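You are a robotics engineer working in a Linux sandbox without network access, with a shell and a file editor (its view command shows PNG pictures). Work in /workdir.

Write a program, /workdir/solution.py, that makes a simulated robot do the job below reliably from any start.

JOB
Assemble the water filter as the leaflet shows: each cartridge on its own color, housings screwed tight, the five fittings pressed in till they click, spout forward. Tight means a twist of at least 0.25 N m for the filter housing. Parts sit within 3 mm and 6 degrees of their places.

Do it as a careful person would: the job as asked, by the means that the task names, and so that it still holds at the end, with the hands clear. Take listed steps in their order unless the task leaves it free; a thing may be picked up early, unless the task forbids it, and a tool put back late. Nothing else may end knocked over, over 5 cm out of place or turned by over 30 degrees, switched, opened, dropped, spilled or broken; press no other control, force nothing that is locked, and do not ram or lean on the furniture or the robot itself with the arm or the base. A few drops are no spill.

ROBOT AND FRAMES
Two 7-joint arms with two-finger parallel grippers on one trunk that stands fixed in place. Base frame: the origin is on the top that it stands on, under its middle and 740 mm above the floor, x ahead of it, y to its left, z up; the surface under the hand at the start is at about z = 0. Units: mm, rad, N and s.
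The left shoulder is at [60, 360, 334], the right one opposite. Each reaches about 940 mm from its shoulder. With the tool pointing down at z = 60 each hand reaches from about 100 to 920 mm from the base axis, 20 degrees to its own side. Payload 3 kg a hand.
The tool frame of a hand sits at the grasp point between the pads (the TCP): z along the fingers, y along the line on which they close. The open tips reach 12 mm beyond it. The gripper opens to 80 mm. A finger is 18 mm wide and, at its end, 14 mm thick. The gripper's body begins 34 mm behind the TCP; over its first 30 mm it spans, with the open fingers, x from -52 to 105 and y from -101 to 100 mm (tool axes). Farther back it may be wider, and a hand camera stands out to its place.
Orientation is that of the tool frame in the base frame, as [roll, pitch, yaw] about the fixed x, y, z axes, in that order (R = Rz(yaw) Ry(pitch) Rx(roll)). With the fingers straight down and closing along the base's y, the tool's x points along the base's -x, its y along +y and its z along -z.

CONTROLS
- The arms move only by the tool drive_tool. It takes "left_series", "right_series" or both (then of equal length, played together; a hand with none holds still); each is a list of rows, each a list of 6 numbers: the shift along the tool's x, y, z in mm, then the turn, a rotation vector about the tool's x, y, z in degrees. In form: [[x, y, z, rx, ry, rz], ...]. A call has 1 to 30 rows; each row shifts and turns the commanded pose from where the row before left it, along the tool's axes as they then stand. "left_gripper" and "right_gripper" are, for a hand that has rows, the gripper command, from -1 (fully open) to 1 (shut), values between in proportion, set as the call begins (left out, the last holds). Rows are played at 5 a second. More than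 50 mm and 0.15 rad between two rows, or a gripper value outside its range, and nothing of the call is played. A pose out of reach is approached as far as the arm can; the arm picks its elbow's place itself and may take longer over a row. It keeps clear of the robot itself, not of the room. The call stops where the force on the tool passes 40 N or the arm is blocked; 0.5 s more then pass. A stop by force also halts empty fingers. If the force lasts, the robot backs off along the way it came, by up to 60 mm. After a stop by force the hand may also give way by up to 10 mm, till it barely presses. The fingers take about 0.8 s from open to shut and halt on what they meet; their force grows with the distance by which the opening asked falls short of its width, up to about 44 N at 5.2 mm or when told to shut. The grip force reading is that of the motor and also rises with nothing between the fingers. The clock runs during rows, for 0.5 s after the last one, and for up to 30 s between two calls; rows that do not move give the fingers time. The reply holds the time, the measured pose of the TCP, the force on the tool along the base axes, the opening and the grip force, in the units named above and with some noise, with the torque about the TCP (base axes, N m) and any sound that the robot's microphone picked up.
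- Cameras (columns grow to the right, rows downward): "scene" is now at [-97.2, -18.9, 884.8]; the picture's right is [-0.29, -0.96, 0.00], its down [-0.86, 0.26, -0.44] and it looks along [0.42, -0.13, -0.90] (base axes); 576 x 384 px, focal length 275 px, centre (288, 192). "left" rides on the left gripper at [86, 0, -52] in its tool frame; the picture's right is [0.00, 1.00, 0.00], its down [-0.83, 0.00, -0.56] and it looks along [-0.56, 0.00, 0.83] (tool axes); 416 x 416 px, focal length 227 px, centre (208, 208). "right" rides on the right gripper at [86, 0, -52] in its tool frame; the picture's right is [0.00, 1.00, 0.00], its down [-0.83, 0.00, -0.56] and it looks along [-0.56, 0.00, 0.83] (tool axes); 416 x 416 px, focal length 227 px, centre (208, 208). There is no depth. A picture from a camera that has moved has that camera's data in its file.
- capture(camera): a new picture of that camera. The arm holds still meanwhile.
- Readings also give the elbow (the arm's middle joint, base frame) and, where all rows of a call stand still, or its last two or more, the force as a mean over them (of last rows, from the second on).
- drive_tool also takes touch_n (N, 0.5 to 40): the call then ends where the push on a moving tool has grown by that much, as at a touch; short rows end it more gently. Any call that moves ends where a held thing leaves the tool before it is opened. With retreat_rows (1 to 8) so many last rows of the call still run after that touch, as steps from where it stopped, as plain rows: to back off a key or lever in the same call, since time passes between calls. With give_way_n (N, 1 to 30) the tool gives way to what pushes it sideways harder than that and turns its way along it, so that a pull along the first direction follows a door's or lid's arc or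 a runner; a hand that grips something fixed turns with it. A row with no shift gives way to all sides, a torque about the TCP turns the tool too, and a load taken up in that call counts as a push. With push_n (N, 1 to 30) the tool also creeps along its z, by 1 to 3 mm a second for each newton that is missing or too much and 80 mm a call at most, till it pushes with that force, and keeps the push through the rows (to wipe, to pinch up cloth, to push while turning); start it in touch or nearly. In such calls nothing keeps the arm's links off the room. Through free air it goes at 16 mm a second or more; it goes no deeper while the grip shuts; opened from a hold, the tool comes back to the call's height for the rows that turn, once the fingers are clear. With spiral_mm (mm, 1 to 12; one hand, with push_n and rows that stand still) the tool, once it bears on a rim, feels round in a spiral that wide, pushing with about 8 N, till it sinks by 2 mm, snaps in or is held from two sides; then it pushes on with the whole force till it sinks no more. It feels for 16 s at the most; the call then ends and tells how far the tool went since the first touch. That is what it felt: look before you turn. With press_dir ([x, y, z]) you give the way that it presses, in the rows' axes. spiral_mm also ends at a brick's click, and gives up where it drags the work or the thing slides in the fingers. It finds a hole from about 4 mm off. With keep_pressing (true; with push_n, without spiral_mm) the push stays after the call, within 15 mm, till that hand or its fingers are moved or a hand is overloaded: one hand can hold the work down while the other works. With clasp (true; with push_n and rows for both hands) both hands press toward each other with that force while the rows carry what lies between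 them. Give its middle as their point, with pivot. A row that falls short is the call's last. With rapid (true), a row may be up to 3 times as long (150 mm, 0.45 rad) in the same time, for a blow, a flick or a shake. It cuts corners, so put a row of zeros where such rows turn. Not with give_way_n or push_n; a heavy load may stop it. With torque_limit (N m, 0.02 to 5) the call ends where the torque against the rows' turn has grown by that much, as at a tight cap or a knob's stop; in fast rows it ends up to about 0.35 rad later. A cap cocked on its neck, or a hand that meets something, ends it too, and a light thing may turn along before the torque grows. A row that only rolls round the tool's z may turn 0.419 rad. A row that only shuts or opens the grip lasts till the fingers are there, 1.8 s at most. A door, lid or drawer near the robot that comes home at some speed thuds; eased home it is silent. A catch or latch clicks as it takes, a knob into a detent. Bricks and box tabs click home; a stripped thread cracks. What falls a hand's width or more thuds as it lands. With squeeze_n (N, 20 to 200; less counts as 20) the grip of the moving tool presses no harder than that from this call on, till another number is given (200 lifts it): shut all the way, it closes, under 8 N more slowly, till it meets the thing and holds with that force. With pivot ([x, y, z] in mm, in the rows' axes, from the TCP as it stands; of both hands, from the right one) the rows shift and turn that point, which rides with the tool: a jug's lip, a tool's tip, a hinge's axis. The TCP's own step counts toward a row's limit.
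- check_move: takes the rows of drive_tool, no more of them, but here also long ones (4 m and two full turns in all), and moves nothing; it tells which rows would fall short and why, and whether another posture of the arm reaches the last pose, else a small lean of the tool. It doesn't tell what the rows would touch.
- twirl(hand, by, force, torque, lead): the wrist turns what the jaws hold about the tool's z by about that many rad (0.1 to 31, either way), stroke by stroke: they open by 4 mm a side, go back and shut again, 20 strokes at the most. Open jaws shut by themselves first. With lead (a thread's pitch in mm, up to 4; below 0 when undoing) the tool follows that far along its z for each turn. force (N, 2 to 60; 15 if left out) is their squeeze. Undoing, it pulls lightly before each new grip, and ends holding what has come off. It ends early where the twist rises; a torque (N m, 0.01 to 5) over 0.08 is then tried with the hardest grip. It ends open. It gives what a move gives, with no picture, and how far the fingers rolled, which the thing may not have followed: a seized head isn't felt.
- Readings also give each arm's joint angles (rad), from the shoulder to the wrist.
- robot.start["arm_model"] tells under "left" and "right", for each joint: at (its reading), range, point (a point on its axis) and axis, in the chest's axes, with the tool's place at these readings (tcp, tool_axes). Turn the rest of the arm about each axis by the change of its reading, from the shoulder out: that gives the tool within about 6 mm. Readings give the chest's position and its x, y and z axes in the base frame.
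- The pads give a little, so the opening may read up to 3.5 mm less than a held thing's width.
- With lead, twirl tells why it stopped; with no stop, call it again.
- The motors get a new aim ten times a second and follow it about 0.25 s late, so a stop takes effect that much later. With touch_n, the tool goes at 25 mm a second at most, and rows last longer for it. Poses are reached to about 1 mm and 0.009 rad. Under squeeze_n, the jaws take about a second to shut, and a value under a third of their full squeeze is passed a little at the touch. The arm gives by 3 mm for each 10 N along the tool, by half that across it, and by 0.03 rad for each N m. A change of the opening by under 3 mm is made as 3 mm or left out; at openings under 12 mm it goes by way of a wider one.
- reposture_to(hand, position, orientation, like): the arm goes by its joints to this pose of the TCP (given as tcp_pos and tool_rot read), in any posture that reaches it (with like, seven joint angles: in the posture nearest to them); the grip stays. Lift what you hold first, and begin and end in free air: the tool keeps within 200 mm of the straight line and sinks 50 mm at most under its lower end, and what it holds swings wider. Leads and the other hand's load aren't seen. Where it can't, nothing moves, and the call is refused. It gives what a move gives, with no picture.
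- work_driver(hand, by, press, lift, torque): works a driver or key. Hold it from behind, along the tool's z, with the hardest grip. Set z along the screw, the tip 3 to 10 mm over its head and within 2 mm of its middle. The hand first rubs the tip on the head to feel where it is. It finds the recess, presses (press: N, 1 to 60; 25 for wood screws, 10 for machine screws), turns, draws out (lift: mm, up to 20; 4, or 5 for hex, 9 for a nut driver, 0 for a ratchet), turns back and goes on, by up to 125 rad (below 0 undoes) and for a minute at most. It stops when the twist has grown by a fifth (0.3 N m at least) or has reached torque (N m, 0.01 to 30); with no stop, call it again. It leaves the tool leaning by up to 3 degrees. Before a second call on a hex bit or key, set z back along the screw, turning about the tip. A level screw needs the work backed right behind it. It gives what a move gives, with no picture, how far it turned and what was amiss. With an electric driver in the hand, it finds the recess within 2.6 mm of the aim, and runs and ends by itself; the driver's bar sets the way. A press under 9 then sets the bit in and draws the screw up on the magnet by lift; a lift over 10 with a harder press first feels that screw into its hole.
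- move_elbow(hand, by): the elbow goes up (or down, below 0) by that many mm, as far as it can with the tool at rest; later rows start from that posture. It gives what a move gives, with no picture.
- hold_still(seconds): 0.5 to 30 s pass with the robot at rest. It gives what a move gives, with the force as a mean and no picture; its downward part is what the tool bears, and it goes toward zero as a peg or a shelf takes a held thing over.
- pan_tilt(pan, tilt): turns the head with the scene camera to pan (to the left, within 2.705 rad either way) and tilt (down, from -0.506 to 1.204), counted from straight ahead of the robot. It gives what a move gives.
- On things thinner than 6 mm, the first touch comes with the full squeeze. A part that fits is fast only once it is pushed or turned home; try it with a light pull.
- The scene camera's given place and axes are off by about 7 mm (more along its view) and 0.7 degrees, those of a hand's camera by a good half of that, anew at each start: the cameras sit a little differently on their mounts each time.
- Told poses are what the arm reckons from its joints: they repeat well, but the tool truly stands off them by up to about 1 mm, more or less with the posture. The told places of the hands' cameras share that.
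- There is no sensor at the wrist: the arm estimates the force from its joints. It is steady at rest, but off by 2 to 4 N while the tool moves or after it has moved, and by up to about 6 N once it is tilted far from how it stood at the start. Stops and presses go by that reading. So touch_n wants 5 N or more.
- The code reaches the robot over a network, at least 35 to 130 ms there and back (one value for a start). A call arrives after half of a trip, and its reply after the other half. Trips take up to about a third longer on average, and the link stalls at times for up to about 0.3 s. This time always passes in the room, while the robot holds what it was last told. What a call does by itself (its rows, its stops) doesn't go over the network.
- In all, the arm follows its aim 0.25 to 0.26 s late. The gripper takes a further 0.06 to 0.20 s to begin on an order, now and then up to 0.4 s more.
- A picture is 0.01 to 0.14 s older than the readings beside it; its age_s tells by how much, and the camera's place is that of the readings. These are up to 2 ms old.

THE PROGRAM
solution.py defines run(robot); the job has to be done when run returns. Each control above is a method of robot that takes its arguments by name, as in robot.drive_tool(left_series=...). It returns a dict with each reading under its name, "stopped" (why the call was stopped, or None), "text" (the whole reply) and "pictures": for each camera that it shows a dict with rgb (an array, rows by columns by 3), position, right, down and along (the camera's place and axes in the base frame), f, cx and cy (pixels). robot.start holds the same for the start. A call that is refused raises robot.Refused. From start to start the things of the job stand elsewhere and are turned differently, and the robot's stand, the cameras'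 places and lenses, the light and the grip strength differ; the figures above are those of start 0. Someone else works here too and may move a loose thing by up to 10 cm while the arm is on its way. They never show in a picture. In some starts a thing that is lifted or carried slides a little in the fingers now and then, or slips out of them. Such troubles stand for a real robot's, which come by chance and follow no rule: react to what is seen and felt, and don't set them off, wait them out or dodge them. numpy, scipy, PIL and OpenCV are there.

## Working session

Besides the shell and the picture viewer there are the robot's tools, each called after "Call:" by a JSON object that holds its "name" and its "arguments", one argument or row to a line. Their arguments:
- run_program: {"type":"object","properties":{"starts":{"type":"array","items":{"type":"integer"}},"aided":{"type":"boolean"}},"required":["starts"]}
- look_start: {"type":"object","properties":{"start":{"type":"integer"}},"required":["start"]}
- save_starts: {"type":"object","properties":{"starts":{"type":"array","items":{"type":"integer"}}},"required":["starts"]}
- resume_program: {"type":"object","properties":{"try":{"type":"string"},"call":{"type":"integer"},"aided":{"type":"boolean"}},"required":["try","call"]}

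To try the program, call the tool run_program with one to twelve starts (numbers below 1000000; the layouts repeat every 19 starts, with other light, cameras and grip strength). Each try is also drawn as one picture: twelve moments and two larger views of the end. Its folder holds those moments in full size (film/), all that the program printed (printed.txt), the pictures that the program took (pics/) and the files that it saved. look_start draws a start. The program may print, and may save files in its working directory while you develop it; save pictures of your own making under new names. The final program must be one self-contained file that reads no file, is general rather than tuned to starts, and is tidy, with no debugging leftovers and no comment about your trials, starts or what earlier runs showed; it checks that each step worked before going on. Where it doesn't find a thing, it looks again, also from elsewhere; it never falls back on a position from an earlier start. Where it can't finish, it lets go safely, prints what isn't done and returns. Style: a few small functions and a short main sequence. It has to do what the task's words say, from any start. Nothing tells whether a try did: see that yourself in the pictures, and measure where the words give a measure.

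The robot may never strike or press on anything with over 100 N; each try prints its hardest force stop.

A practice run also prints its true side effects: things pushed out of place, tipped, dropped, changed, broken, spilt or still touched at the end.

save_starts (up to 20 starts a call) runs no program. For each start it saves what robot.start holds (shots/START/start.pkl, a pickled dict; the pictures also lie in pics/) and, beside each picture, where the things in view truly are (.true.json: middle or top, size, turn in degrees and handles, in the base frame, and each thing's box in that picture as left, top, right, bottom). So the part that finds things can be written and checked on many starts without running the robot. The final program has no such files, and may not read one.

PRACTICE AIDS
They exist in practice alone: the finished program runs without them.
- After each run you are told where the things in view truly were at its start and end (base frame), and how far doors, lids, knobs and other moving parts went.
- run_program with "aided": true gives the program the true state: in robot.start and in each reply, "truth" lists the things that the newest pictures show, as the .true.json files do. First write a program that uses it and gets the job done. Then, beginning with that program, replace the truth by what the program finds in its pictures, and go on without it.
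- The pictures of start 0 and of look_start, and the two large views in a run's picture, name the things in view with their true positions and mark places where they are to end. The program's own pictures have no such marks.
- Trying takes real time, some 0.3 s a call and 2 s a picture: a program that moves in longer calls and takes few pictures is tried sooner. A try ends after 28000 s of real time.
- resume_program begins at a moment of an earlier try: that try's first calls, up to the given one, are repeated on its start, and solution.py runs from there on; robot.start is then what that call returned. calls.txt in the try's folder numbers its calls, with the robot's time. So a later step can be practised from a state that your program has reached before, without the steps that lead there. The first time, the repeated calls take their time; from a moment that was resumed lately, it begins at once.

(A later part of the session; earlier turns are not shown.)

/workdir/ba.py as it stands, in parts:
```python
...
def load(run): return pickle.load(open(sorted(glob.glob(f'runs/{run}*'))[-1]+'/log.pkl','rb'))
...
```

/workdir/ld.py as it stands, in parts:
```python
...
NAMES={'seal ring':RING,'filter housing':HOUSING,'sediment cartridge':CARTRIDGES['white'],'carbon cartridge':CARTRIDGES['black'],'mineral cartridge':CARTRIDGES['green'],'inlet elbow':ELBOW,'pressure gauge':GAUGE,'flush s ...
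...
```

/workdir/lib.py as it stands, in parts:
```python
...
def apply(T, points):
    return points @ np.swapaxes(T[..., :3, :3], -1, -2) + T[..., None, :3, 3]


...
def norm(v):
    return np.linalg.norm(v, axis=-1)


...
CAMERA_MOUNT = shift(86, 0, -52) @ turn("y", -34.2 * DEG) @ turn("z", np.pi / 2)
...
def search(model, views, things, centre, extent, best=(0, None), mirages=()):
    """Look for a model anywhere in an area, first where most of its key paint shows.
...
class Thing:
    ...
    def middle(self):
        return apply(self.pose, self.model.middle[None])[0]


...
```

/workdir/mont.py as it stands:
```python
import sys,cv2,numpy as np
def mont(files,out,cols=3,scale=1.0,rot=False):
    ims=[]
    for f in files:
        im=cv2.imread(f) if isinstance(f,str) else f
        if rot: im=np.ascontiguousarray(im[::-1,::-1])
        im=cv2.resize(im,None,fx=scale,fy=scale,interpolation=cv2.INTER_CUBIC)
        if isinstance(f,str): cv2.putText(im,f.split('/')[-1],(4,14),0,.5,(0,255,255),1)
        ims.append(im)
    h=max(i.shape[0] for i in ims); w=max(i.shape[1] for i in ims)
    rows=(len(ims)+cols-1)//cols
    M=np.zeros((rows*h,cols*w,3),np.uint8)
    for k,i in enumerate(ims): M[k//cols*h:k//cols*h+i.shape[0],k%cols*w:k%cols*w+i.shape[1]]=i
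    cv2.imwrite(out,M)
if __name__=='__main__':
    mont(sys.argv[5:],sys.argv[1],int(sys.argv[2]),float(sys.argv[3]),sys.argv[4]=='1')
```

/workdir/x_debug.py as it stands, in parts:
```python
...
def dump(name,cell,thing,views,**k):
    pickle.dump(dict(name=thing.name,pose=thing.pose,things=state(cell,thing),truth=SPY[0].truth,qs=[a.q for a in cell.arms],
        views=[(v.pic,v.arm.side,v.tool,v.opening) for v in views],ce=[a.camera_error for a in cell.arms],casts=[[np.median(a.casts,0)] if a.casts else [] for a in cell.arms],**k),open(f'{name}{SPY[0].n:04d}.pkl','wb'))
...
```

Call:
{"name": "resume_program", "arguments": {
  "try": "035_start86",
  "call": 622,
  "aided": true
}}

```text
start 86: the program ran to its end; ended at 1315 s after 47 calls; force stops 0; side effects: none; picture: runs/037_start86/film.png
truly, at the start (base frame, mm): sediment cartridge middle [464.0, 478.0, 49.0], turned 161.0 degrees; carbon cartridge middle [476.0, 233.0, 39.0], turned -179.0 degrees; seal ring middle [227.0, 385.0, 21.0], turned -81.0 degrees; mineral cartridge middle [352.0, 525.0, 49.0], turned 168.0 degrees; filter housing middle [506.0, 48.0, 29.0], turned -87.0 degrees; filter housing middle [430.0, -183.0, 39.0], turned -33.0 degrees; filter housing middle [479.0, -279.0, 38.0], turned 38.0 degrees; inlet elbow middle [161.0, -163.0, 9.0], turned -63.0 degrees; pressure gauge middle [260.0, -304.0, 18.0], turned 66.0 degrees; flush stopper middle [157.0, -234.0, 9.0], turned 176.0 degrees; tap knob middle [325.0, -279.0, 26.0], turned 86.0 degrees; filter spout middle [294.0, -240.0, 74.0], turned -90.0 degrees; water filter leaflet middle [645.0, 150.0, 133.0], turned -90.0 degrees; gray rib board middle [317.0, 490.0, 9.0], turned -81.0 degrees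; red t-shirt middle [852.0, -188.0, 22.0], its own corners (two of the hem, then the upper outer ends) [[801.0, -195.0, 5.0], [820.0, -186.0, 2.0], [890.0, -245.0, 1.0], [768.0, -110.0, 1.0]], the middle of its top edge [900.0, -144.0, 2.0], 23% lying open; gray peg board middle [355.0, -155.0, 13.0], turned -90.0 degrees
truly, at the end (base frame, mm): sediment cartridge middle [335.0, 234.0, 78.0], turned -148.0 degrees; carbon cartridge middle [334.0, 148.0, 78.0], turned -140.0 degrees; mineral cartridge middle [333.0, 62.0, 78.0], turned 37.0 degrees; filter housing middle [333.0, 62.0, 96.0], turned 45.0 degrees; filter housing middle [335.0, 234.0, 96.0], turned -18.0 degrees; filter housing middle [334.0, 148.0, 96.0], turned 82.0 degrees; inlet elbow middle [320.0, -57.0, 35.0], turned -164.0 degrees; pressure gauge middle [260.0, -304.0, 18.0], turned 66.0 degrees; flush stopper middle [157.0, -234.0, 9.0], turned 176.0 degrees; tap knob middle [326.0, -278.0, 26.0], turned 86.0 degrees; filter spout middle [295.0, -238.0, 74.0], turned -90.0 degrees; gray peg board middle [357.0, -154.0, 13.0], turned -90.0 degrees; filter base middle [304.0, 148.0, 32.0], turned -91.0 degrees; water filter leaflet middle [645.0, 150.0, 133.0], turned -90.0 degrees
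CRASH
END t1315 real 144 cpu 11 setbacks 2 <run_path>.Setback: the peg board is not where it was
```

```bash
cd /workdir && cat runs/037_start86/out.txt | cut -c1-220
```

```text
 #10 see inlet elbow 0.35 at [324. -74.  35.] lean 0 hd 38 err [-2.8  1.4 -0. ] tilt 0 yaw -56 
#10 t1252 MOVE inlet elbow: right tilt -10 w34/10 cost 0.1,1.0,2.9 rise 44,44 -> filter base [260. 258.  41.] lean 0
 #15 refit inlet elbow 0.15>0.67 by [4.1 2.7 0. ] 0.0deg; at [328. -71.  35.] lean 0 hd 38 err [ 1.3  4.1 -0. ] tilt 0 yaw -56
 #30 refit filter base 0.29>0.35 by [-0.3  2.   0. ] 0.5deg; at [304. 152.  31.] lean 0 hd -1 err [-0.   4.2 -0.5] tilt 0 yaw -1
  #33 t1288 drive r [263.3 265.7  98.2] F [0. 2. 1.] op 32.3 stopped in row 4: touch
  #33 lowered 25.3 [-0.3  0.1]
  #34 t1297 drive8 r [256.6 266.   87. ] F [-1. -1.  0.] op 32.5 the right went: [-6.7, 0.2, -11.1] stopped in row 8: sank/held
  #34 SETBACK it did not go in
 #43 refit peg board 0.10>0.14 by [ 1.1 -0.5  0. ] 0.5deg; at [ 355. -156.   13.] lean 0 hd -1 err [-2.3 -2.3 -0.2] tilt 0 yaw 0
  #43 SETBACK the peg board is not where it was
  #45 t1313 drive r [324.8 -73.1  70.3] F [-1. -0.  2.] op 32.5 stopped in row 2: touch
  #45 lowered 70.3 [0.3 0.5]
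Traceback (most recent call last):
  File "solution.py", line 1673, in move
    put(cell, part, end, stop)
    ~~~^^^^^^^^^^^^^^^^^^^^^^^
  File "solution.py", line 1658, in put
    insert(cell, arm, part, tool)
    ~~~~~~^^^^^^^^^^^^^^^^^^^^^^^
  File "solution.py", line 1635, in insert
    guide_in(arm, part, tool, 8)
    ~~~~~~~~^^^^^^^^^^^^^^^^^^^^
  File "solution.py", line 1605, in guide_in
    raise Setback("it did not go in")
<run_path>.Setback: it did not go in

During handling of the above exception, another exception occurred:

Traceback (most recent call last):
  File "solution.py", line 1936, in run
    try: _run(SPY[0])
         ~~~~^^^^^^^^
  File "solution.py", line 1962, in _run
    fit_part(cell,part)
    ~~~~~~~~^^^^^^^^^^^
  File "solution.py", line 1779, in fit_part
    move(cell, mover, *plan_of_move)
    ~~~~^^^^^^^^^^^^^^^^^^^^^^^^^^^^
  File "solution.py", line 1906, in move
    return _move(cell,o,a,b,stop)
  File "solution.py", line 1677, in move
    put(cell, part, start, origin)
    ~~~^^^^^^^^^^^^^^^^^^^^^^^^^^^
  File "solution.py", line 1653, in put
    tool = sighted(cell, stop.fixture, view, tool)
  File "solution.py", line 1512, in sighted
    raise Setback(f"the {thing.name} is not where it was")
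<run_path>.Setback: the peg board is not where it was
END t1315 real 144 cpu 11
```

```bash
cd /workdir && sed -n 118,147p runs/035_start86/out.txt | cut -c1-200; python3 -c "
import pickle,numpy as np
d=pickle.load(open('runs/035_start86/r0622.pkl','rb')); print(d['ce']); print([(t[0],None if t[1] is None else t[1][:3,3].round(1)) for t in d['things']][:8])
import glob
for f in sorted(glob.glob('runs/037_start86/*.pkl'))[:3]:
    d=pickle.load(open(f,'rb')); print(f,d['ce'])
"; ls runs/037_start86
```

```text
  #520 t984 drive r [334.8  65.1 153. ] F [ 0. -3. -0.] op 34.8 stopped in row 9: touch
  #520 lowered 2.1 [ 0.7 -1.1]
  #521 t1001 drive10 r [332.8  62.8 152.9] F [ 4. -4. 10.] op 34.8 the right went: [-1.9, -2.4, 0.0]
  #522 t1062 twirl r [332.8  62.5 146.3] F [-1.  1. -0.] op 53.5 fingers rolled: 12.444 strokes: 7 stopped: the twist at the wrist rose to the torque asked for
 #528 refit filter base 0.27>0.26 by [-0.8  4.1  0. ] 0.6deg; at [303. 154.  31.] lean 0 hd -1 err [-0.6  6.4 -0.5] tilt 0 yaw -1
 #528 see filter housing 0.71 at [334.  63.  96.] lean 0 err [ 0.9  0.6 -0.1] tilt 0 
 #543 see inlet elbow 0.61 at [ 161. -162.    9.] lean 90 hd 115 err [-0.1  0.8  0. ] tilt 90 yaw 27 
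#543 t1097 MOVE inlet elbow: left tilt 110 w34/10 cost 0.8,0.0,0.0 rise 44,44 -> None [432. 530.  19.] lean 90
 #546 refit inlet elbow 0.69>0.75 by [-0.6 -0.8  0. ] 0.0deg; at [ 160. -163.    9.] lean 90 hd 115 err [-0.7  0.   0. ] tilt 90 yaw 27
  #562 t1128 drive l [447.8 501.7  28. ] F [-0.  0.  2.] op 33.1 stopped in row 7: touch
  #562 lowered 8.8 [-0.1 -0.6]
 #573 see inlet elbow 0.61 at [438. 510.  19.] lean 90 hd -136 err [-1.1 -0.2 -0. ] tilt 90 yaw 135 
#573 t1146 MOVE inlet elbow: left tilt 60 w34/10 cost 0.5,1.8,0.3 rise 44,44 -> peg board [318. -80.  14.] lean 0
 #579 refit inlet elbow 0.48>0.58 by [0.2 1.1 0. ] 0.0deg; at [438. 511.  19.] lean 90 hd -136 err [-0.9  1.  -0. ] tilt 90 yaw 135
 #595 refit peg board 0.32>0.40 by [-0.6  0.7  0. ] 0.1deg; at [ 353. -155.   13.] lean 0 hd -0 err [-2.  -0.1 -0.2] tilt 0 yaw 0
  #598 t1189 drive l [328.2 -81.9  57. ] F [1. 0. 4.] op 33.2 stopped in row 6: touch
  #598 lowered 15.9 [-0.3 -0.3]
  #599 t1195 drive8 l [329.3 -79.6  49.6] F [0. 0. 4.] op 33.1 the left went: [1.2, 2.2, -7.2] stopped in row 8: sank/held
 #613 see inlet elbow 0.60 at [326. -76.  34.] lean 0 hd 34 err [-0.6 -0.5 -0.7] tilt 0 yaw -56 
#613 t1218 MOVE inlet elbow: right tilt -10 w34/10 cost 0.1,1.0,2.9 rise 44,44 -> filter base [260. 258.  41.] lean 0
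 #622 refit inlet elbow 0.11>0.61 by [2.3 4.1 0. ] 0.0deg; at [329. -71.  34.] lean 0 hd 34 err [ 1.7  3.6 -0.7] tilt 0 yaw -56
 #636 refit filter base 0.28>0.35 by [-0.  2.  0.] 0.5deg; at [304. 152.  31.] lean 0 hd -1 err [ 0.2  4.2 -0.5] tilt 0 yaw -1
  #639 t1265 drive r [260.6 266.6  73. ] F [-0.  1.  1.] op 33.8 stopped in row 14: touch
  #639 lowered 5.4 [-0.2  0.5]
  #640 t1268 drive22 r [260.9 265.5  71.1] F [ -1. -12.  23.] op 33.8 heard: snap
 #651 refit filter base 0.29>0.36 by [ 0.2 -2.5  0. ] 0.5deg; at [304. 148.  31.] lean 0 hd -1 err [ 0.4 -0.2 -0.5] tilt 0 yaw -1
 #651 see inlet elbow 0.57 at [260. 266.  61.] lean 0 hd 98 err [ 0.6  0.7 -1. ] tilt 0 yaw 11 
  #651 SETBACK it has snapped in askew
inlet elbow: it has snapped in askew
 #669 survey filter base 0.37 [303. 149.  32.] lean 0 
[array([-8.70905445e-01, -5.63377407e+00, -9.93009217e-02, -5.22387128e-03,
        6.35596399e-03, -2.30725140e-04]), array([ 3.05108782e+00, -2.69015158e+00, -8.79670856e+00,  2.40447942e-04,
       -1.82418795e-02, -6.70368606e-05])]
[('pole', array([0., 0., 0.])), ('pedestal', array([ 60., 360.,   0.])), ('pedestal', array([  60., -360.,    0.])), ('filter base', array([304.2, 150.2,  -0. ])), ('leaflet', array([643.5, 149.6,  -0. ])), ('rib board', array([316.9, 491.3,   0. ])), ('peg board', array([ 353.6, -155.9,    0. ])), ('seal ring', array([334.4, 236.2,  39.2]))]
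runs/037_start86/b0010.pkl [array([-8.70905445e-01, -5.63377407e+00, -9.93009217e-02, -5.22387128e-03,
        6.35596399e-03, -2.30725140e-04]), array([ 3.05108782e+00, -2.69015158e+00, -8.79670856e+00,  2.40447942e-04,
       -1.82418795e-02, -6.70368606e-05])]
b0010.pkl
calls.txt
film
film.png
moves.pkl
out.txt
p0010.pkl
pics
printed.txt
r0015.pkl
r0030.pkl
r0043.pkl
solution.py
v0002.jpg
v0007.jpg
v0010.jpg
v0015.jpg
v0030.jpg
v0043.jpgTraceback (most recent call last):
  File "<string>", line 6, in <module>
    d=pickle.load(open(f,'rb')); print(f,d['ce'])
                                         ~^^^^^^
TypeError: list indices must be integers or slices, not str
```

```bash
cd /workdir && python3 mont.py v/m.jpg 3 0.6 0 runs/037_start86/v0010.jpg runs/037_start86/v0015.jpg runs/037_start86/v0030.jpg runs/037_start86/v0043.jpg runs/035_start86/v0622.jpg runs/035_start86/v0636.jpg; tail -48 runs/037_start86/calls.txt | cut -c1-200
```

```text
622 1235.5 s capture
623 1236.9 s reposture_to
624 1237.0 s capture
625 1240.1 s reposture_to
626 1242.2 s reposture_to
627 1244.5 s reposture_to
628 1246.9 s reposture_to
629 1246.9 s capture
630 1249.5 s reposture_to
631 1251.8 s reposture_to
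632 1251.8 s capture
633 1255.8 s drive_tool
634 1258.0 s reposture_to
635 1259.3 s reposture_to
636 1261.2 s reposture_to
637 1261.2 s capture
638 1262.3 s drive_tool
639 1264.1 s drive_tool
640 1265.9 s drive_tool
641 1267.1 s drive_tool
642 1269.8 s drive_tool
643 1271.0 s drive_tool
644 1274.8 s reposture_to
645 1276.6 s reposture_to
646 1278.4 s reposture_to
647 1279.9 s reposture_to
648 1281.1 s reposture_to
649 1282.1 s reposture_to
650 1283.2 s reposture_to
651 1284.2 s reposture_to
652 1284.3 s capture
653 1285.3 s drive_tool
654 1286.5 s drive_tool
655 1287.8 s drive_tool
656 1296.8 s drive_tool
657 1297.7 s drive_tool
658 1301.2 s reposture_to
659 1302.3 s reposture_to
660 1304.2 s reposture_to
661 1306.1 s reposture_to
662 1307.3 s reposture_to
663 1308.6 s reposture_to
664 1310.5 s reposture_to
665 1310.5 s capture
666 1311.4 s drive_tool
667 1313.0 s drive_tool
668 1314.2 s drive_tool
669 1315.2 s drive_tool
```

View /workdir/v/m.jpg

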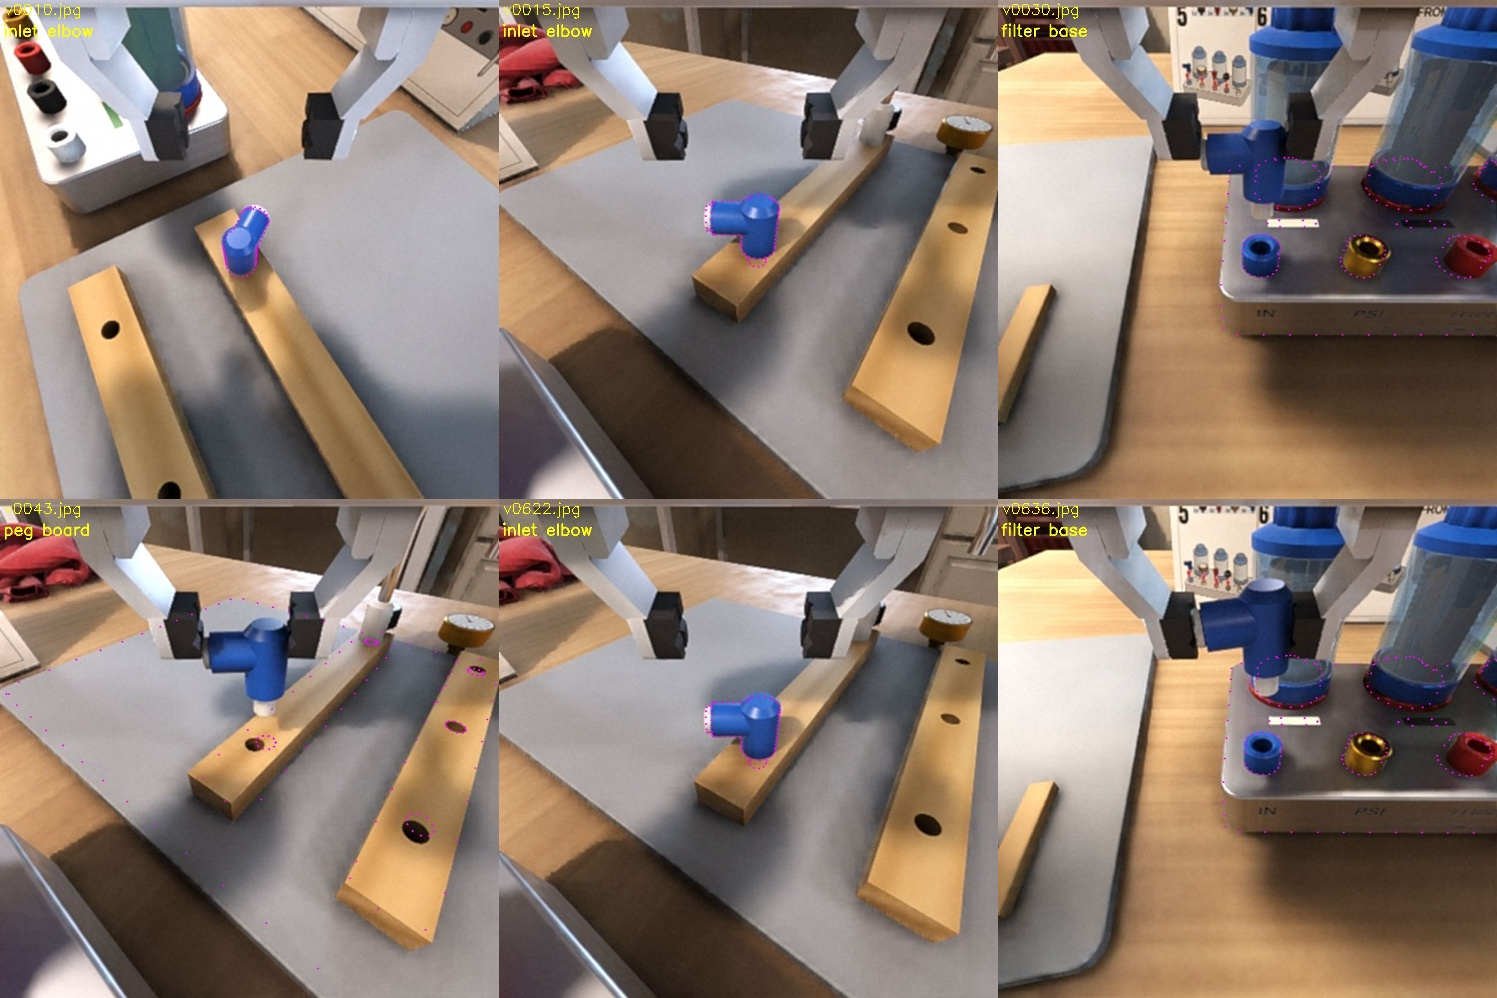

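```bash
cd /workdir && cat > ce.py <<'EOF'
import re,glob,sys,pickle,numpy as np
np.set_printoptions(precision=1,suppress=True,linewidth=200)
for d in sorted(sum((glob.glob('runs/%s_*'%b) for b in sys.argv[1:]),[])):
    E={'left':[],'right':[]}; side=None; S=[]
    for l in open(d+'/out.txt'):
        m=re.search(r'MOVE .*?: (left|right)',l)
        if m: side=m.group(1)
        if 'REFASTEN' in l or 'PRESS' in l or ' see ' in l: side=None
        m=re.search(r' refit (.*?) \d.*err \[(.*?)\]',l)
        if m and side and 'ring' not in m.group(1) and 'base' not in m.group(1) and 'board' not in m.group(1): E[side].append(np.array(m.group(2).split(),float))
        m=re.search(r' see (.*?) \d.*err \[(.*?)\]',l)
        if m: S.append(np.linalg.norm(np.array(m.group(2).split(),float)[:2]))
    f=sorted(glob.glob(d+'/p*.pkl'))[0]; ce=pickle.load(open(f,'rb'))['ce']
    print(d[5:],'see %.1f'%np.median(S),end=' ')
    for s,c in zip(E,ce):
        e=np.array(E[s]); n=np.linalg.norm(e[:,:2],axis=1) if len(e) else [0]
        print(s[0],len(e),'med %.1f max %.1f'%(np.median(n),np.max(n)),c*(1,1,1,57.3,57.3,57.3),end=' | ')
    print()
EOF
python3 ce.py 031 035; cat src/d_*.py | sed -n 1,200p
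```

```text
031_start69 see 1.3 l 20 med 1.2 max 3.8 [ 1.  -2.5  1.6 -0.1  0.5  0.2] | r 10 med 1.8 max 51.1 [ 0.6  1.   0.4  0.4 -0.1  0.4] | 
031_start70 see 1.3 l 14 med 1.0 max 2.3 [-1.2  4.8 -3.5  0.1 -0.1  0.1] | r 8 med 2.8 max 4.1 [ 2.1  2.7 -2.7  1.  -0.3  0.2] | 
031_start71 see 1.8 l 10 med 1.6 max 3.1 [-2.8  1.6 -1.2 -0.1  0.2 -0. ] | r 12 med 3.0 max 4.8 [ 6.   5.6 -5.5  0.4 -0.5 -0.4] | 
031_start72 see 1.3 l 10 med 1.4 max 627.8 [ 0.9  0.2 -2.  -0.   0.3 -0.6] | r 17 med 1.9 max 625.0 [-4.4  3.2 10.2  0.4  0.1  0.1] | 
031_start73 see 2.1 l 9 med 2.4 max 3.7 [-3.3 -7.6 -1.3 -0.6  0.3  0.1] | r 11 med 2.2 max 3.5 [ 1.2  1.8 -0.2 -0.   0.3  0.3] | 
031_start74 see 3.2 l 6 med 1.0 max 1.7 [0.7 6.8 2.4 0.1 0.1 0.3] | r 15 med 2.3 max 4.3 [-1.8 -0.6 -4.8 -0.1 -0.5 -0.2] | 
031_start75 see 1.4 l 7 med 0.6 max 0.9 [ 1.  -0.8 -1.7  0.3 -0.2  0. ] | r 12 med 1.8 max 3.3 [ 4.4  2.4  1.6 -0.2  0.3  0.4] | 
031_start76 see 480.3 l 0 med 0.0 max 0.0 [-0.6  0.6  3.  -0.1 -0.2  0.3] | r 0 med 0.0 max 0.0 [-2.3 -0.5 -3.9 -0.1  0.1 -0.2] | 
031_start77 see 2.0 l 8 med 1.5 max 2.0 [-2.4 -1.2 -5.  -0.3 -0.2  0.6] | r 16 med 2.8 max 4.0 [ 2.6 -2.7 -1.6  0.  -0.   0.2] | 
031_start78 see 1.6 l 6 med 1.3 max 1.7 [-0.6 -1.4  3.8 -0.1  0.1 -0.1] | r 11 med 3.6 max 5.0 [ 3.5  1.6 -7.6  0.9 -0.7 -0.3] | 
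031_start79 see 1.2 l 12 med 1.7 max 2.7 [ 1.1 -1.2  7.3 -0.8 -0.1 -0.5] | r 8 med 1.9 max 4.0 [-3.   1.8  0.8  0.2 -0.2  0.2] | 
031_start80 see 1.6 l 4 med 0.9 max 1.5 [-3.8  3.6 -5.7  0.2  0.2 -0. ] | r 13 med 2.3 max 101.0 [ 0.3  1.3 -0.9 -0.1 -0.1 -0. ] | 
035_start81 see 1.3 l 10 med 1.2 max 1.6 [-2.6 -3.2 -5.9 -0.3  0.3 -0.1] | r 9 med 1.8 max 2.2 [-0.6 -3.2 -1.7 -0.2  0.3  0.2] | 
035_start82 see 0.8 l 4 med 0.8 max 1.3 [ 1.6 -1.9  7.6 -0.4  0.3  0. ] | r 2 med 1.4 max 2.1 [ 2.3  2.2 -0.1  0.1 -0.6 -0.1] | 
035_start83 see 0.9 l 14 med 0.3 max 1.9 [ 1.8  0.9  0.  -0.2 -0.2 -0.6] | r 9 med 2.2 max 3.3 [ 3.3  4.2  1.9  0.3 -0.6 -0.7] | 
035_start84 see 1.4 l 8 med 1.4 max 2.8 [-0.4 -6.6 -5.6 -0.5 -0.3 -0.1] | r 10 med 1.8 max 2.7 [ 1.8  0.2  3.7  0.2 -0.2  0.2] | 
035_start85 see 1.2 l 9 med 0.8 max 85.5 [-1.5 -3.6  1.  -0.3  0.1  0.1] | r 9 med 3.0 max 3.8 [  0.7   3.8 -14.3   0.   -0.9  -0.1] | 
035_start86 see 0.8 l 6 med 0.6 max 1.6 [-0.9 -5.6 -0.1 -0.3  0.4 -0. ] | r 12 med 2.6 max 5.5 [ 3.1 -2.7 -8.8  0.  -1.  -0. ] | 
035_start87 see 1.7 l 8 med 1.7 max 2.7 [-4.  -4.   1.6 -0.4  0.9 -0.3] | r 11 med 2.2 max 3.0 [ -0.9   4.  -10.    0.3   0.    0.1] | 
035_start88 see 1.6 l 11 med 1.1 max 2.6 [-4.9  3.8 -7.9  0.3  0.   0.3] | r 10 med 2.1 max 2.5 [ 1.2 -5.4 -6.7 -0.4  0.1 -0.1] | 
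035_start89 see 1.3 l 10 med 1.0 max 1.9 [ 1.1  0.8  9.2 -0.1  0.7  0.4] | r 8 med 2.5 max 3.1 [-0.3 -3.7 -5.6 -0.2 -0.4  0. ] | 
035_start95 see 1.6 l 8 med 0.8 max 1.8 [ 1.  -4.1 -6.1 -0.2  0.  -0.1] | r 15 med 2.0 max 3.0 [-0.3  0.7 -4.8  0.  -0.1  0.2] | 
035_start96 see 1.3 l 8 med 1.5 max 3.4 [-1.2 -3.  -0.6 -0.   1.2  0.3] | r 11 med 3.5 max 4.9 [ 0.8  0.3 -6.8  0.5 -0.3  0.1] | 
035_start99 see 1.7 l 7 med 1.4 max 2.1 [-3.5  4.8 -1.5  0.4  0.3 -0.3] | r 13 med 2.3 max 3.6 [-0.4 -0.5  5.7 -0.3  0.2  0.1] | 
# ---------------------------------------------------------------- seeing

PAINTS = ["none", "blue", "glass", "green", "red", "brass", "black", "gloss", "white", "gray", "wood", "paper", "chrome"]
WOOD_TINT = np.array([0.21, 0.30])
Outline = namedtuple("Outline", "points normals inside outside weight")


def balanced(rgb, casts):
    """A picture's log colours without its colour cast and exposure, judged by what is grey or wooden in it.

    casts holds the camera's earlier casts and gets this one; the first guess comes from the palm at the picture's lower end.
    """
    level = np.log(cv2.GaussianBlur(np.float32(rgb), (0, 0), 0.6) + 8)
    tint = level[..., :2] - level[..., 1:]
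    cast = np.median(casts, 0) if casts else np.median(tint[-28:], (0, 1)) - 0.05
    for _ in range(3):
        off = tint - cast - WOOD_TINT * ((tint - cast).sum(-1, keepdims=True) > 0.25)
        table = (norm(off) < 0.15) & (level[..., 1] > 4)
        cast += np.median(off[table], 0) if table.any() else 0
    casts.append(cast)
    return level - np.float32([cast[0], 0, -cast[1]]) - (np.median(level[table, 1]) if table.any() else 5)


def paint_maps(level):
    """From a picture's log colours: the picture, its edges, and how well each pixel suits each paint."""
    red, yellow, light = level[..., 0] - level[..., 1], level[..., 1] - level[..., 2], level.max(-1)
    warm, colour, around = red + yellow, np.ptp(level, axis=-1), np.minimum(cv2.blur(light, (75, 75)), 0)
    image = np.exp(level)
    slope = norm(cv2.morphologyEx(image, cv2.MORPH_GRADIENT, np.ones((3, 3)))) / norm(image)
    maps = dict(
        none=np.ones_like(red), chrome=ramp(cv2.medianBlur(slope, 5), 0.08, 0.3),
        blue=ramp(warm, -0.35, -0.7), glass=ramp(warm, 0.25, 0.0) * ramp(warm, -1.2, -0.8),
        green=ramp(red, -0.1, -0.3) * ramp(yellow, 0.05, 0.25), red=ramp(red, 0.45, 0.7),
        brass=ramp(yellow, 0.45, 0.7) * ramp(red, 0.7, 0.55), black=ramp(light, -0.4, -0.8) * ramp(colour, 0.6, 0.35),
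        white=ramp(light - around, -0.4, 0.2) * ramp(colour, 0.42, 0.28), gray=ramp(colour, 0.32, 0.2) * ramp(light, -1.2, -0.8),
        wood=ramp(warm, 0.25, 0.4) * ramp(red, 0.55, 0.45), paper=ramp(light, -0.3, 0.15) * ramp(colour, 0.45, 0.33))
    maps["gloss"] = np.maximum(maps["black"], 0.5 * ramp(colour, 0.7, 0.5))
    return image, ramp(slope, 0.06, 0.2), np.array([maps[paint] for paint in PAINTS], np.float16)


class View:
    """One picture from a hand's camera."""

    def __init__(self, picture, arm):
        self.arm, self.tool, self.opening = arm, arm.pose, arm.read("opening")
        self.told = shift(*picture["position"])
        self.told[:3, :3] = Rotation.from_matrix(np.c_[picture["right"], picture["down"], picture["along"]]).as_matrix()
        self.f, self.centre = picture["f"], np.array([picture["cx"], picture["cy"]]) - 0.5
        self.image, self.edges, self.maps = paint_maps(balanced(picture["rgb"], arm.casts))
        self.size = np.array(self.image.shape[1::-1])
        self.mask_hand()

    @property
    def camera(self):
        return self.told @ small_motion(self.arm.camera_error)

    def project(self, points):
        """The pixels of points that are given in the camera's frame."""
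        return points[..., :2] / np.maximum(points[..., 2:], 1) * self.f + self.centre

    def cover(self, pieces, pose, margin, hollow=()):
        """The pixels that pieces cover, with a margin; of pieces with a paint in hollow, only the border."""
        mask, to_camera = np.zeros(self.size[::-1], np.uint8), inv(self.camera) @ pose
        for piece in pieces:
            points = apply(to_camera, corners(piece))
            if points[:, 2].min() > 5:
                border = cv2.convexHull(np.int32(self.project(points)))
                cv2.polylines(mask, [border], True, 1, 2 * margin + 1)
                if piece.paint not in hollow:
                    cv2.fillConvexPoly(mask, border, 1)
        return mask > 0

    def mask_hand(self):
        self.clear = ~self.cover(finger_pieces(self.opening), self.tool, 3 if self.arm.camera_error.any() else 12)
        self.clear[:2] = self.clear[-36:] = self.clear[:, :2] = self.clear[:, -2:] = False

    def index(self, pixels):
        """Row and column of the nearest pixels."""
        pixels = np.clip(pixels + 0.5, 0, self.size - 1).astype(np.intp)
        return pixels[..., 1], pixels[..., 0]


def paints_hit(pieces, eyes, rays):
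    """How far each ray gets, and the paint that it meets."""
    hits = np.array([ray_hit(p, eyes, rays) for p in pieces])
    paints = np.array([PAINTS.index(p.paint or "none") for p in pieces])[hits.argmin(0)]
    return hits.min(0), np.where(np.isinf(hits.min(0)), 0, paints)


def outline(model, poses, view, others=()):
    """Where the picture should show a change of paint if the model stood at each of the poses.

    The points are in the model's frame; the normals are in the picture and lead from inside to outside.
    Things in others (for a single pose only) may hide some of the points.
    """
    to_camera = inv(view.camera) @ poses
    eyes = inv(to_camera)[:, None, :3, 3]
    samples = [np.broadcast_to(model.edges, (len(poses),) + model.edges.shape)]
    for piece in (p for p in model.pieces if p.round):
        eye = apply(inv(piece.frame), eyes[:, 0])
        angles = np.arctan2(eye[:, 1:2], eye[:, :1]) + np.arccos(np.minimum(piece.half[0] / norm(eye[:, None, :2]), 1)) * (1, -1)
        for z in spread(2 * piece.half[2] / model.spacing):
            flank = apply(piece.frame, np.stack([np.cos(angles), np.sin(angles), np.full_like(angles, z)], -1) * piece.half)
            samples.append(np.stack([flank, np.broadcast_to(piece.frame[:3, 2], flank.shape)], -2))
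    points, tangents = np.moveaxis(np.concatenate(samples, 1), -2, 0)
    rays = points - eyes
    across = np.cross(rays, tangents)
    across /= norm(across)[..., None] + 1e-9
    gap = across * 1.3 * norm(rays)[..., None] / view.f
    reach, paints = paints_hit(model.pieces, eyes, np.array([rays, rays - gap, rays + gap]))
    valid = (paints[1] != paints[2]) & (reach[0] > 1 - 1.0 / norm(rays))
    flip = reach[2] < reach[1]
    inside, outside = np.where(flip, paints[2], paints[1]), np.where(flip, paints[1], paints[2])
    across[flip] *= -1
    share = 1 / np.maximum(valid.sum(1, keepdims=True), 12)
    for thing in others:
        T = inv(thing.pose) @ poses[0]
        far, paint = paints_hit(thing.model.pieces, apply(T, eyes), (rays + across * norm(gap)[..., None]) @ T[:3, :3].T)
        valid &= (far > 0.99) & (paint != inside)
    normals = (across @ np.swapaxes(to_camera[:, :3, :3], 1, 2))[..., :2]
    normals /= norm(normals)[..., None] + 1e-9
    order = np.argsort(~valid, 1, kind="stable")[:, :max(valid.sum(1).max(), 1)]
    pick = np.arange(len(poses))[:, None], order
    return Outline(*(part[pick] for part in (points, normals, inside, outside, valid * share)))


def evidence(view, line, inner, outer):
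    """From 0 to 1: how well pairs of pixels show the change of paint that an outline expects."""
    a, b = view.image[inner], view.image[outer]
    contrast = ((a - b) ** 2).sum(-1) / ((a + b) ** 2).sum(-1)
    behind = np.where(line.outside > 0, 0.5 + 0.5 * view.maps[(line.outside,) + outer], 1)
    within, beyond = view.maps[(line.inside,) + inner], view.maps[(line.inside,) + outer]
    return within * behind * (1 - 0.5 * beyond) * contrast / (contrast + 0.004)


def match(model, poses, views, offsets=np.zeros((1, 3)), margin=0.0, others=(), partly=False):
    """For each offset and pose: how well the pictures show the model there, from 0 to 1.

    What is hidden or out of the picture counts against it, unless partly is set.
    """
    total, seen = np.zeros((2, len(offsets), len(poses)))
    for view in views:
        line = outline(model, poses, view, others)
        if margin:
            thin = line.weight.shape[1] // 50 + 1
            line = Outline(*(part[:, ::thin] for part in line[:-1]), line.weight[:, ::thin] * thin)
        local, shifts = apply(inv(view.camera) @ poses, line.points), offsets @ view.camera[:3, :3]
        for some in (slice(i, i + 20) for i in range(0, len(offsets), 20)):
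            points = np.float32(local + shifts[some, None, None])
            pixels, gap = view.project(points), line.normals * np.maximum(1.5, margin * view.f / np.maximum(points[..., 2:], 50))
            inner, outer = view.index(pixels - gap), view.index(pixels + gap)
            weight = line.weight * (view.clear[inner] & view.clear[outer])
            total[some] += (weight * evidence(view, line, inner, outer)).sum(-1)
            seen[some] += weight.sum(-1)
    return total / (seen + 0.02) if partly else 2 * total / (seen + len(views) + 0.2)


def trace(model, pose, view, reach, others):
    """Look across the outline, up to reach mm, for the real edges: model points, normals, pixels and weights."""
    line = Outline(*(part[0, :, None] for part in outline(model, pose[None], view, others)))
    points = apply(inv(view.camera) @ pose, line.points)
    reach = np.clip(reach * view.f / np.median(points[..., 2]), 2, 25)
    steps = np.arange(-int(2 * reach) - 3, int(2 * reach) + 4) / 2
    pixels = view.project(points) + steps[:, None] * line.normals
    inner, outer = view.index(pixels - 1.5 * line.normals), view.index(pixels + 1.5 * line.normals)
    colours = cv2.remap(view.image, np.float32(pixels), None, cv2.INTER_LINEAR, borderMode=cv2.BORDER_REPLICATE)
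    slope = norm(np.gradient(colours, axis=1)) ** 2
    sharpness = np.sqrt(slope) / norm(colours)
    quality = evidence(view, line, inner, outer) * sharpness / (sharpness + 0.06) * np.exp(-0.5 * (steps / reach) ** 2)
    best = quality[:, 3:-3].argmax(1)[:, None] + 3
    rows, window = np.arange(len(best))[:, None], best + np.arange(-3, 4)
    peak = slope[rows, window] ** 2 + 1e-12
    found = (peak[..., None] * pixels[rows, window]).sum(1) / peak.sum(1, keepdims=True)
    weight = (quality * (line.weight > 0) * (view.clear[inner] & view.clear[outer]))[rows, best][:, 0]
    good = weight > 0.06
    return line.points[good, 0], line.normals[good, 0], found[good], np.sqrt(weight[good])


FREE = np.array([30, 30, 30, 0.6, 0.6, 0.6])
FLAT = np.array([30, 30, 0, 0, 0, 0.6])
CAMERA_PLAY = np.array([5, 5, 5, 0.01, 0.01, 0.01])


def fit(model, pose, views, reaches, play=FREE, pivot=None, others=(), arms=()):
    """The pose that puts the model's outline on the pictures' edges.

    play says how far the model may shift and turn along the axes of pivot (by default the base frame's,
    through its middle). The cameras of the given arms are calibrated along with it.
    """
    pivot = shift(*apply(pose, model.middle[None])[0]) if pivot is None else pivot
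    play = np.array(play)
    scale = np.concatenate([play] + [CAMERA_PLAY] * len(arms))
    x = np.concatenate([np.zeros(6)] + [arm.camera_error / CAMERA_PLAY for arm in arms])

    def take(x):
        for arm, error in zip(arms, (x * scale)[6:].reshape(-1, 6)):
            arm.camera_error = error
        return pivot @ small_motion(x[:6] * play) @ inv(pivot) @ pose

    def misses(x):
```

```bash
cd /workdir; sed -n 200,225p src/d_*.py; cat ld.py
```

```text
    def misses(x):
        moved = take(x)
        return np.concatenate([((view.project(apply(inv(view.camera) @ moved, points)) - found) * normals).sum(1) * weight
                               for view, (points, normals, found, weight) in zip(views, traces)] + [x / 2])

    for reach in reaches:
        traces = [trace(model, take(x), view, reach, others) for view in views]
        for _ in range(3):
            now = misses(x)
            J = np.array([misses(x + step) - now if s else 0 * now for step, s in zip(np.eye(len(x)) * 1e-4, scale)]).T / 1e-4
            w = 1 / (1 + (now / (0.25 + 0.2 * reach)) ** 2)
            x = x - np.linalg.solve(J.T * w @ J + 1e-6 * np.eye(len(x)), J.T * w @ now)
    return take(x)


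def showing(views, point):
    """The views that have the point in the picture."""
    pixels = [view.project(apply(inv(view.camera), point[None]))[0] for view in views]
    return [view for view, pixel in zip(views, pixels) if (pixel > 0).all() and (pixel < view.size - (0, 36)).all()]


def floor_under(spots, things):
    """The height of the table, board or base at each spot (x, y)."""
    above, heights = np.c_[spots, np.full(len(spots), 60.0)], [np.zeros(len(spots))]
    for thing in things:
        if thing.model in (BASE, RIB_BOARD, PEG_BOARD):
"load dumps of the harness"
from ds import *
import fake
NAMES={'seal ring':RING,'filter housing':HOUSING,'sediment cartridge':CARTRIDGES['white'],'carbon cartridge':CARTRIDGES['black'],'mineral cartridge':CARTRIDGES['green'],'inlet elbow':ELBOW,'pressure gauge':GAUGE,'flush stopper':STOPPER,'tap knob':KNOB,'filter spout':SPOUT,'filter base':BASE,'peg board':PEG_BOARD,'rib board':RIB_BOARD,'leaflet':LEAFLET,'pole':POLE,'pedestal':PEDESTAL}
def mkviews(d):
    arms={k:A(k) for k in('left','right')}; V=[]
    for a,c in zip(arms.values(),d['ce']): a.camera_error=c
    for a,c in zip(arms.values(),d.get('casts') or ([np.zeros(2)],[np.zeros(2)])): a.casts=list(c)
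    for pic,side,tool,op in d['views']:
        a=arms[side]; a.pose=tool; a.op=op; v=View(pic,a); v.rgb=pic['rgb']; V.append(v)
    return V
def load(f):
    d=pickle.load(open(f,'rb')); V=mkviews(d)
    others=[Thing(n,NAMES[n],P) for n,P,_,me in d['things'] if P is not None and not me and n in NAMES]
    return d,V,others
```

```bash
cd /workdir && cat > ce2.py <<'EOF'
import glob,sys,pickle,numpy as np
from lib import *
from ld import NAMES
np.set_printoptions(precision=1,suppress=True,linewidth=200)
R={'left':[],'right':[]}
for dn in sorted(sum((glob.glob('runs/%s_*'%b) for b in sys.argv[1:]),[])):
    for f in sorted(glob.glob(dn+'/r0*.pkl')):
        d=pickle.load(open(f,'rb')); n=d['name']
        if n in('seal ring','filter spout','peg board'): continue
        pic,side,tool,op=d['views'][0]
        m=apply(d['result'],NAMES[n].middle[None])[0]
        c=[t for t in d['truth'] if t['name']==n]
        if not c: continue
        t=min(c,key=lambda t:norm(m-t['centre'])); e=m-t['centre']
        if norm(e)>9: continue
        C=np.c_[pic['right'],pic['down'],pic['along']]
        R[side].append((dn,n,e,e@tool[:3,:3],e@C,m,tool,d['ce'][side=='right'],np.array(pic['position']),pic['f']))
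pickle.dump(R,open('v/ce.pkl','wb'))
for s in R:
    for base in (0,1):
        X=[r for r in R[s] if (r[1]=='filter base')==base]
        print(s,base,len(X),[ (np.mean([r[i] for r in X],0),np.std([r[i] for r in X],0)) for i in (2,3,4)])
EOF
OMP_NUM_THREADS=1 python3 ce2.py 031 035
```

```text
left 0 173 [(array([-0.1, -0. , -0.2]), array([0.9, 1.1, 0.5])), (array([ 0.2, -0.3,  0.3]), array([1.1, 0.7, 0.7])), (array([-0.3, -0.3,  0.2]), array([0.7, 1. , 0.9]))]
left 1 134 [(array([-0.4,  0.2, -0.5]), array([0.9, 0.9, 0. ])), (array([ 0.3, -0.3,  0.6]), array([0.9, 0.8, 0.4])), (array([-0.3, -0.6,  0.3]), array([0.8, 0.7, 0.6]))]
right 0 231 [(array([-0.2,  0.1, -0.3]), array([1.9, 1.6, 0.5])), (array([-0.2,  0.2,  0.2]), array([1.7, 1.7, 0.9])), (array([0.2, 0. , 0.3]), array([1.7, 1.6, 1.1]))]
right 1 179 [(array([-0.7, -0.2, -0.5]), array([1.7, 1.4, 0. ])), (array([-0.3,  0.2,  0.2]), array([1.6, 1.5, 0.8])), (array([0.2, 0.1, 0.3]), array([1.5, 1.6, 0.9]))]
```

```bash
cd /workdir && cat > ce3.py <<'EOF'
import pickle,numpy as np
from lib import *
np.set_printoptions(precision=1,suppress=True,linewidth=200)
R=pickle.load(open('v/ce.pkl','rb'))
def rows(r):
    dn,n,e,et,ec,m,tool,ce,cam,f=r
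    Cm=(tool@CAMERA_MOUNT)[:3,:3]; ray=m-cam
    # a point shift s moves the estimate (height fixed) by s - ray*s_z/ray_z
    P=(np.eye(3)-np.outer(ray,(0,0,1))/ray[2])[:2]
    A=np.c_[Cm, np.cross(Cm.T,ray).T*0.01]
    B=np.c_[np.eye(3), np.cross(np.eye(3),m-(60,0,334)).T*0.003]
    return P@A,P@B,e[:2]+ (P@np.array([0,0,-e[2]]))*0
for s in R:
    X=R[s]; Y=[rows(r) for r in X]
    A=np.vstack([y[0] for y in Y]);B=np.vstack([y[1] for y in Y]);e=np.concatenate([y[2] for y in Y]); ids=np.repeat([r[0] for r in X],2)
    def ls(M,e): x=np.linalg.solve(M.T@M+0.05*np.eye(M.shape[1]),M.T@e); return x,e-M@x
    print(s,'raw %.2f'%e.std())
    for nm,M in (('cam',A),('base',B),('both',np.c_[A,B])):
        x,r=ls(M,e); print('  common',nm,x,'%.2f'%r.std(),' per start %.2f'%np.concatenate([ls(M[ids==i],e[ids==i])[1] for i in sorted(set(ids))]).std())
    for i in sorted(set(ids))[-12:]: x,r=ls(np.c_[A,B][ids==i],e[ids==i]); print('    ',i,x,'%.2f > %.2f'%(np.sqrt((e[ids==i]**2).mean()),r.std()))
EOF
OMP_NUM_THREADS=1 python3 ce3.py
```

```text
left raw 0.98
  common cam [-0.6  0.4 -0.6  0.4  0.1 -0. ] 0.92  per start 0.68
  common base [-0.6  0.1 -0.2 -0.  -0.4 -0.1] 0.96  per start 0.69
  common both [-0.6 -0.8 -0.3  0.   0.2  0.  -0.6  0.1  0.7 -0.1 -0.5 -0. ] 0.86  per start 0.37
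     runs/035_start81 [-0.5 -0.2 -0.4  0.1  0.1  0.2 -0.9  0.4 -0.1 -0.3 -1.2  0.1] 0.73 > 0.46
     runs/035_start82 [ 0.1 -0.7  0.1  0.  -0.1 -0.2  0.  -0.7  0.6  0.1 -0.3  0.4] 0.61 > 0.05
     runs/035_start83 [-0.4  0.2  0.3  0.3  0.2  0.  -0.9 -0.4 -0.1  0.5 -0.6 -0.2] 0.50 > 0.28
     runs/035_start84 [ 0.7 -0.2 -0.7  0.5 -0.2  0.2  0.7  0.7  1.4 -0.6  0.   0.5] 1.08 > 0.20
     runs/035_start85 [-1.7 -1.3 -1.  -0.4  1.  -0.2 -1.5 -0.2  0.4 -0.  -1.1  0. ] 0.81 > 0.42
     runs/035_start86 [ 0.3 -0.7  0.3  0.1 -0.2  0.1 -0.5 -0.2  1.   0.1 -0.2 -0. ] 0.66 > 0.28
     runs/035_start87 [-1.5 -2.  -1.  -0.4  0.2  0.6  0.2  0.9  0.7 -1.3  0.   0.1] 1.22 > 0.45
     runs/035_start88 [ 0.2  0.  -0.3  0.3 -0.4 -0.1 -0.   0.6  0.3  0.2 -0.5  0.4] 1.06 > 0.32
     runs/035_start89 [-1.  -0.2 -0.1  0.4  0.3  0.1 -1.5 -0.5 -0.3 -0.1 -1.2 -0.1] 0.86 > 0.24
     runs/035_start95 [-2.  -1.9  0.9 -0.9  0.8 -0.4 -0.   1.4  0.7 -1.5  0.2 -0. ] 1.04 > 0.47
     runs/035_start96 [-2.3 -1.5 -0.4 -0.3  1.1  0.1 -0.5 -0.4  1.2 -0.3 -0.2  0. ] 0.84 > 0.34
     runs/035_start99 [-1.7  0.9 -1.3  0.5  0.6 -0.   0.5 -0.4  0.7  0.1  0.4 -0.4] 0.97 > 0.38
right raw 1.71
  common cam [ 0.4  0.5 -1.2  0.2 -0.1  0.1] 1.68  per start 1.38
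  common base [-0.5 -0.1  0.1 -0.1 -0.1  0.2] 1.69  per start 0.79
  common both [ 0.3  0.9 -1.4  0.3 -0.1 -0.2 -0.6  0.1 -0.5 -0.1 -0.1  0.1] 1.65  per start 0.50
     runs/035_start81 [-1.1 -1.3 -0.3 -0.6  0.5 -0.1 -1.2 -0.7  1.  -0.4  0.5  0.7] 1.50 > 0.54
     runs/035_start82 [-0.1 -0.1 -0.5 -0.2  0.4 -0.   0.7  0.6  0.4 -0.  -0.4  0.5] 1.02 > 0.07
     runs/035_start83 [ 0.8  1.5 -1.2  0.7 -0.1  0.   2.7 -0.6  0.3  0.7  1.   0.2] 1.44 > 0.37
     runs/035_start84 [ 1.4  1.1 -1.1  0.3 -0.6  0.2 -1.8 -1.1 -1.   0.6 -0.3  0. ] 1.46 > 0.36
     runs/035_start85 [ 2.2  1.3 -2.2  0.5 -1.  -0.3 -0.2  0.5 -2.3  0.6 -1.2  0.7] 1.59 > 0.58
     runs/035_start86 [ 2.5  0.4 -2.4  0.1 -0.5 -0.  -0.3  1.6 -1.4  0.3 -0.7  0.3] 1.95 > 1.03
     runs/035_start87 [ 0.6  0.3 -0.3  0.2 -0.2 -0.1 -0.1  1.7  0.3  0.2  0.6  0.2] 1.69 > 0.44
     runs/035_start88 [ 0.3 -0.7  0.1 -0.4 -0.1 -0.2 -0.8 -0.9  0.9 -0.1  1.3  0.4] 1.49 > 0.25
     runs/035_start89 [ 1.3  0.1 -1.9  0.1 -0.5 -0.1  1.2  1.6  0.8  0.   1.9  0.3] 1.51 > 0.27
     runs/035_start95 [-0.9 -0.5 -0.6 -0.3  0.2  0.3 -0.3 -1.3 -0.7 -0.4 -1.  -0.1] 1.40 > 0.31
     runs/035_start96 [ 0.7  2.  -2.2  0.6  0.  -0.1  1.5  2.1  0.2  0.1  1.2  0.2] 2.05 > 0.61
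     runs/035_start99 [-0.3 -0.1 -0.5 -0.3  0.2 -0.1 -2.3  0.4 -0.6 -0.6  0.2  0.1] 1.82 > 0.37
```

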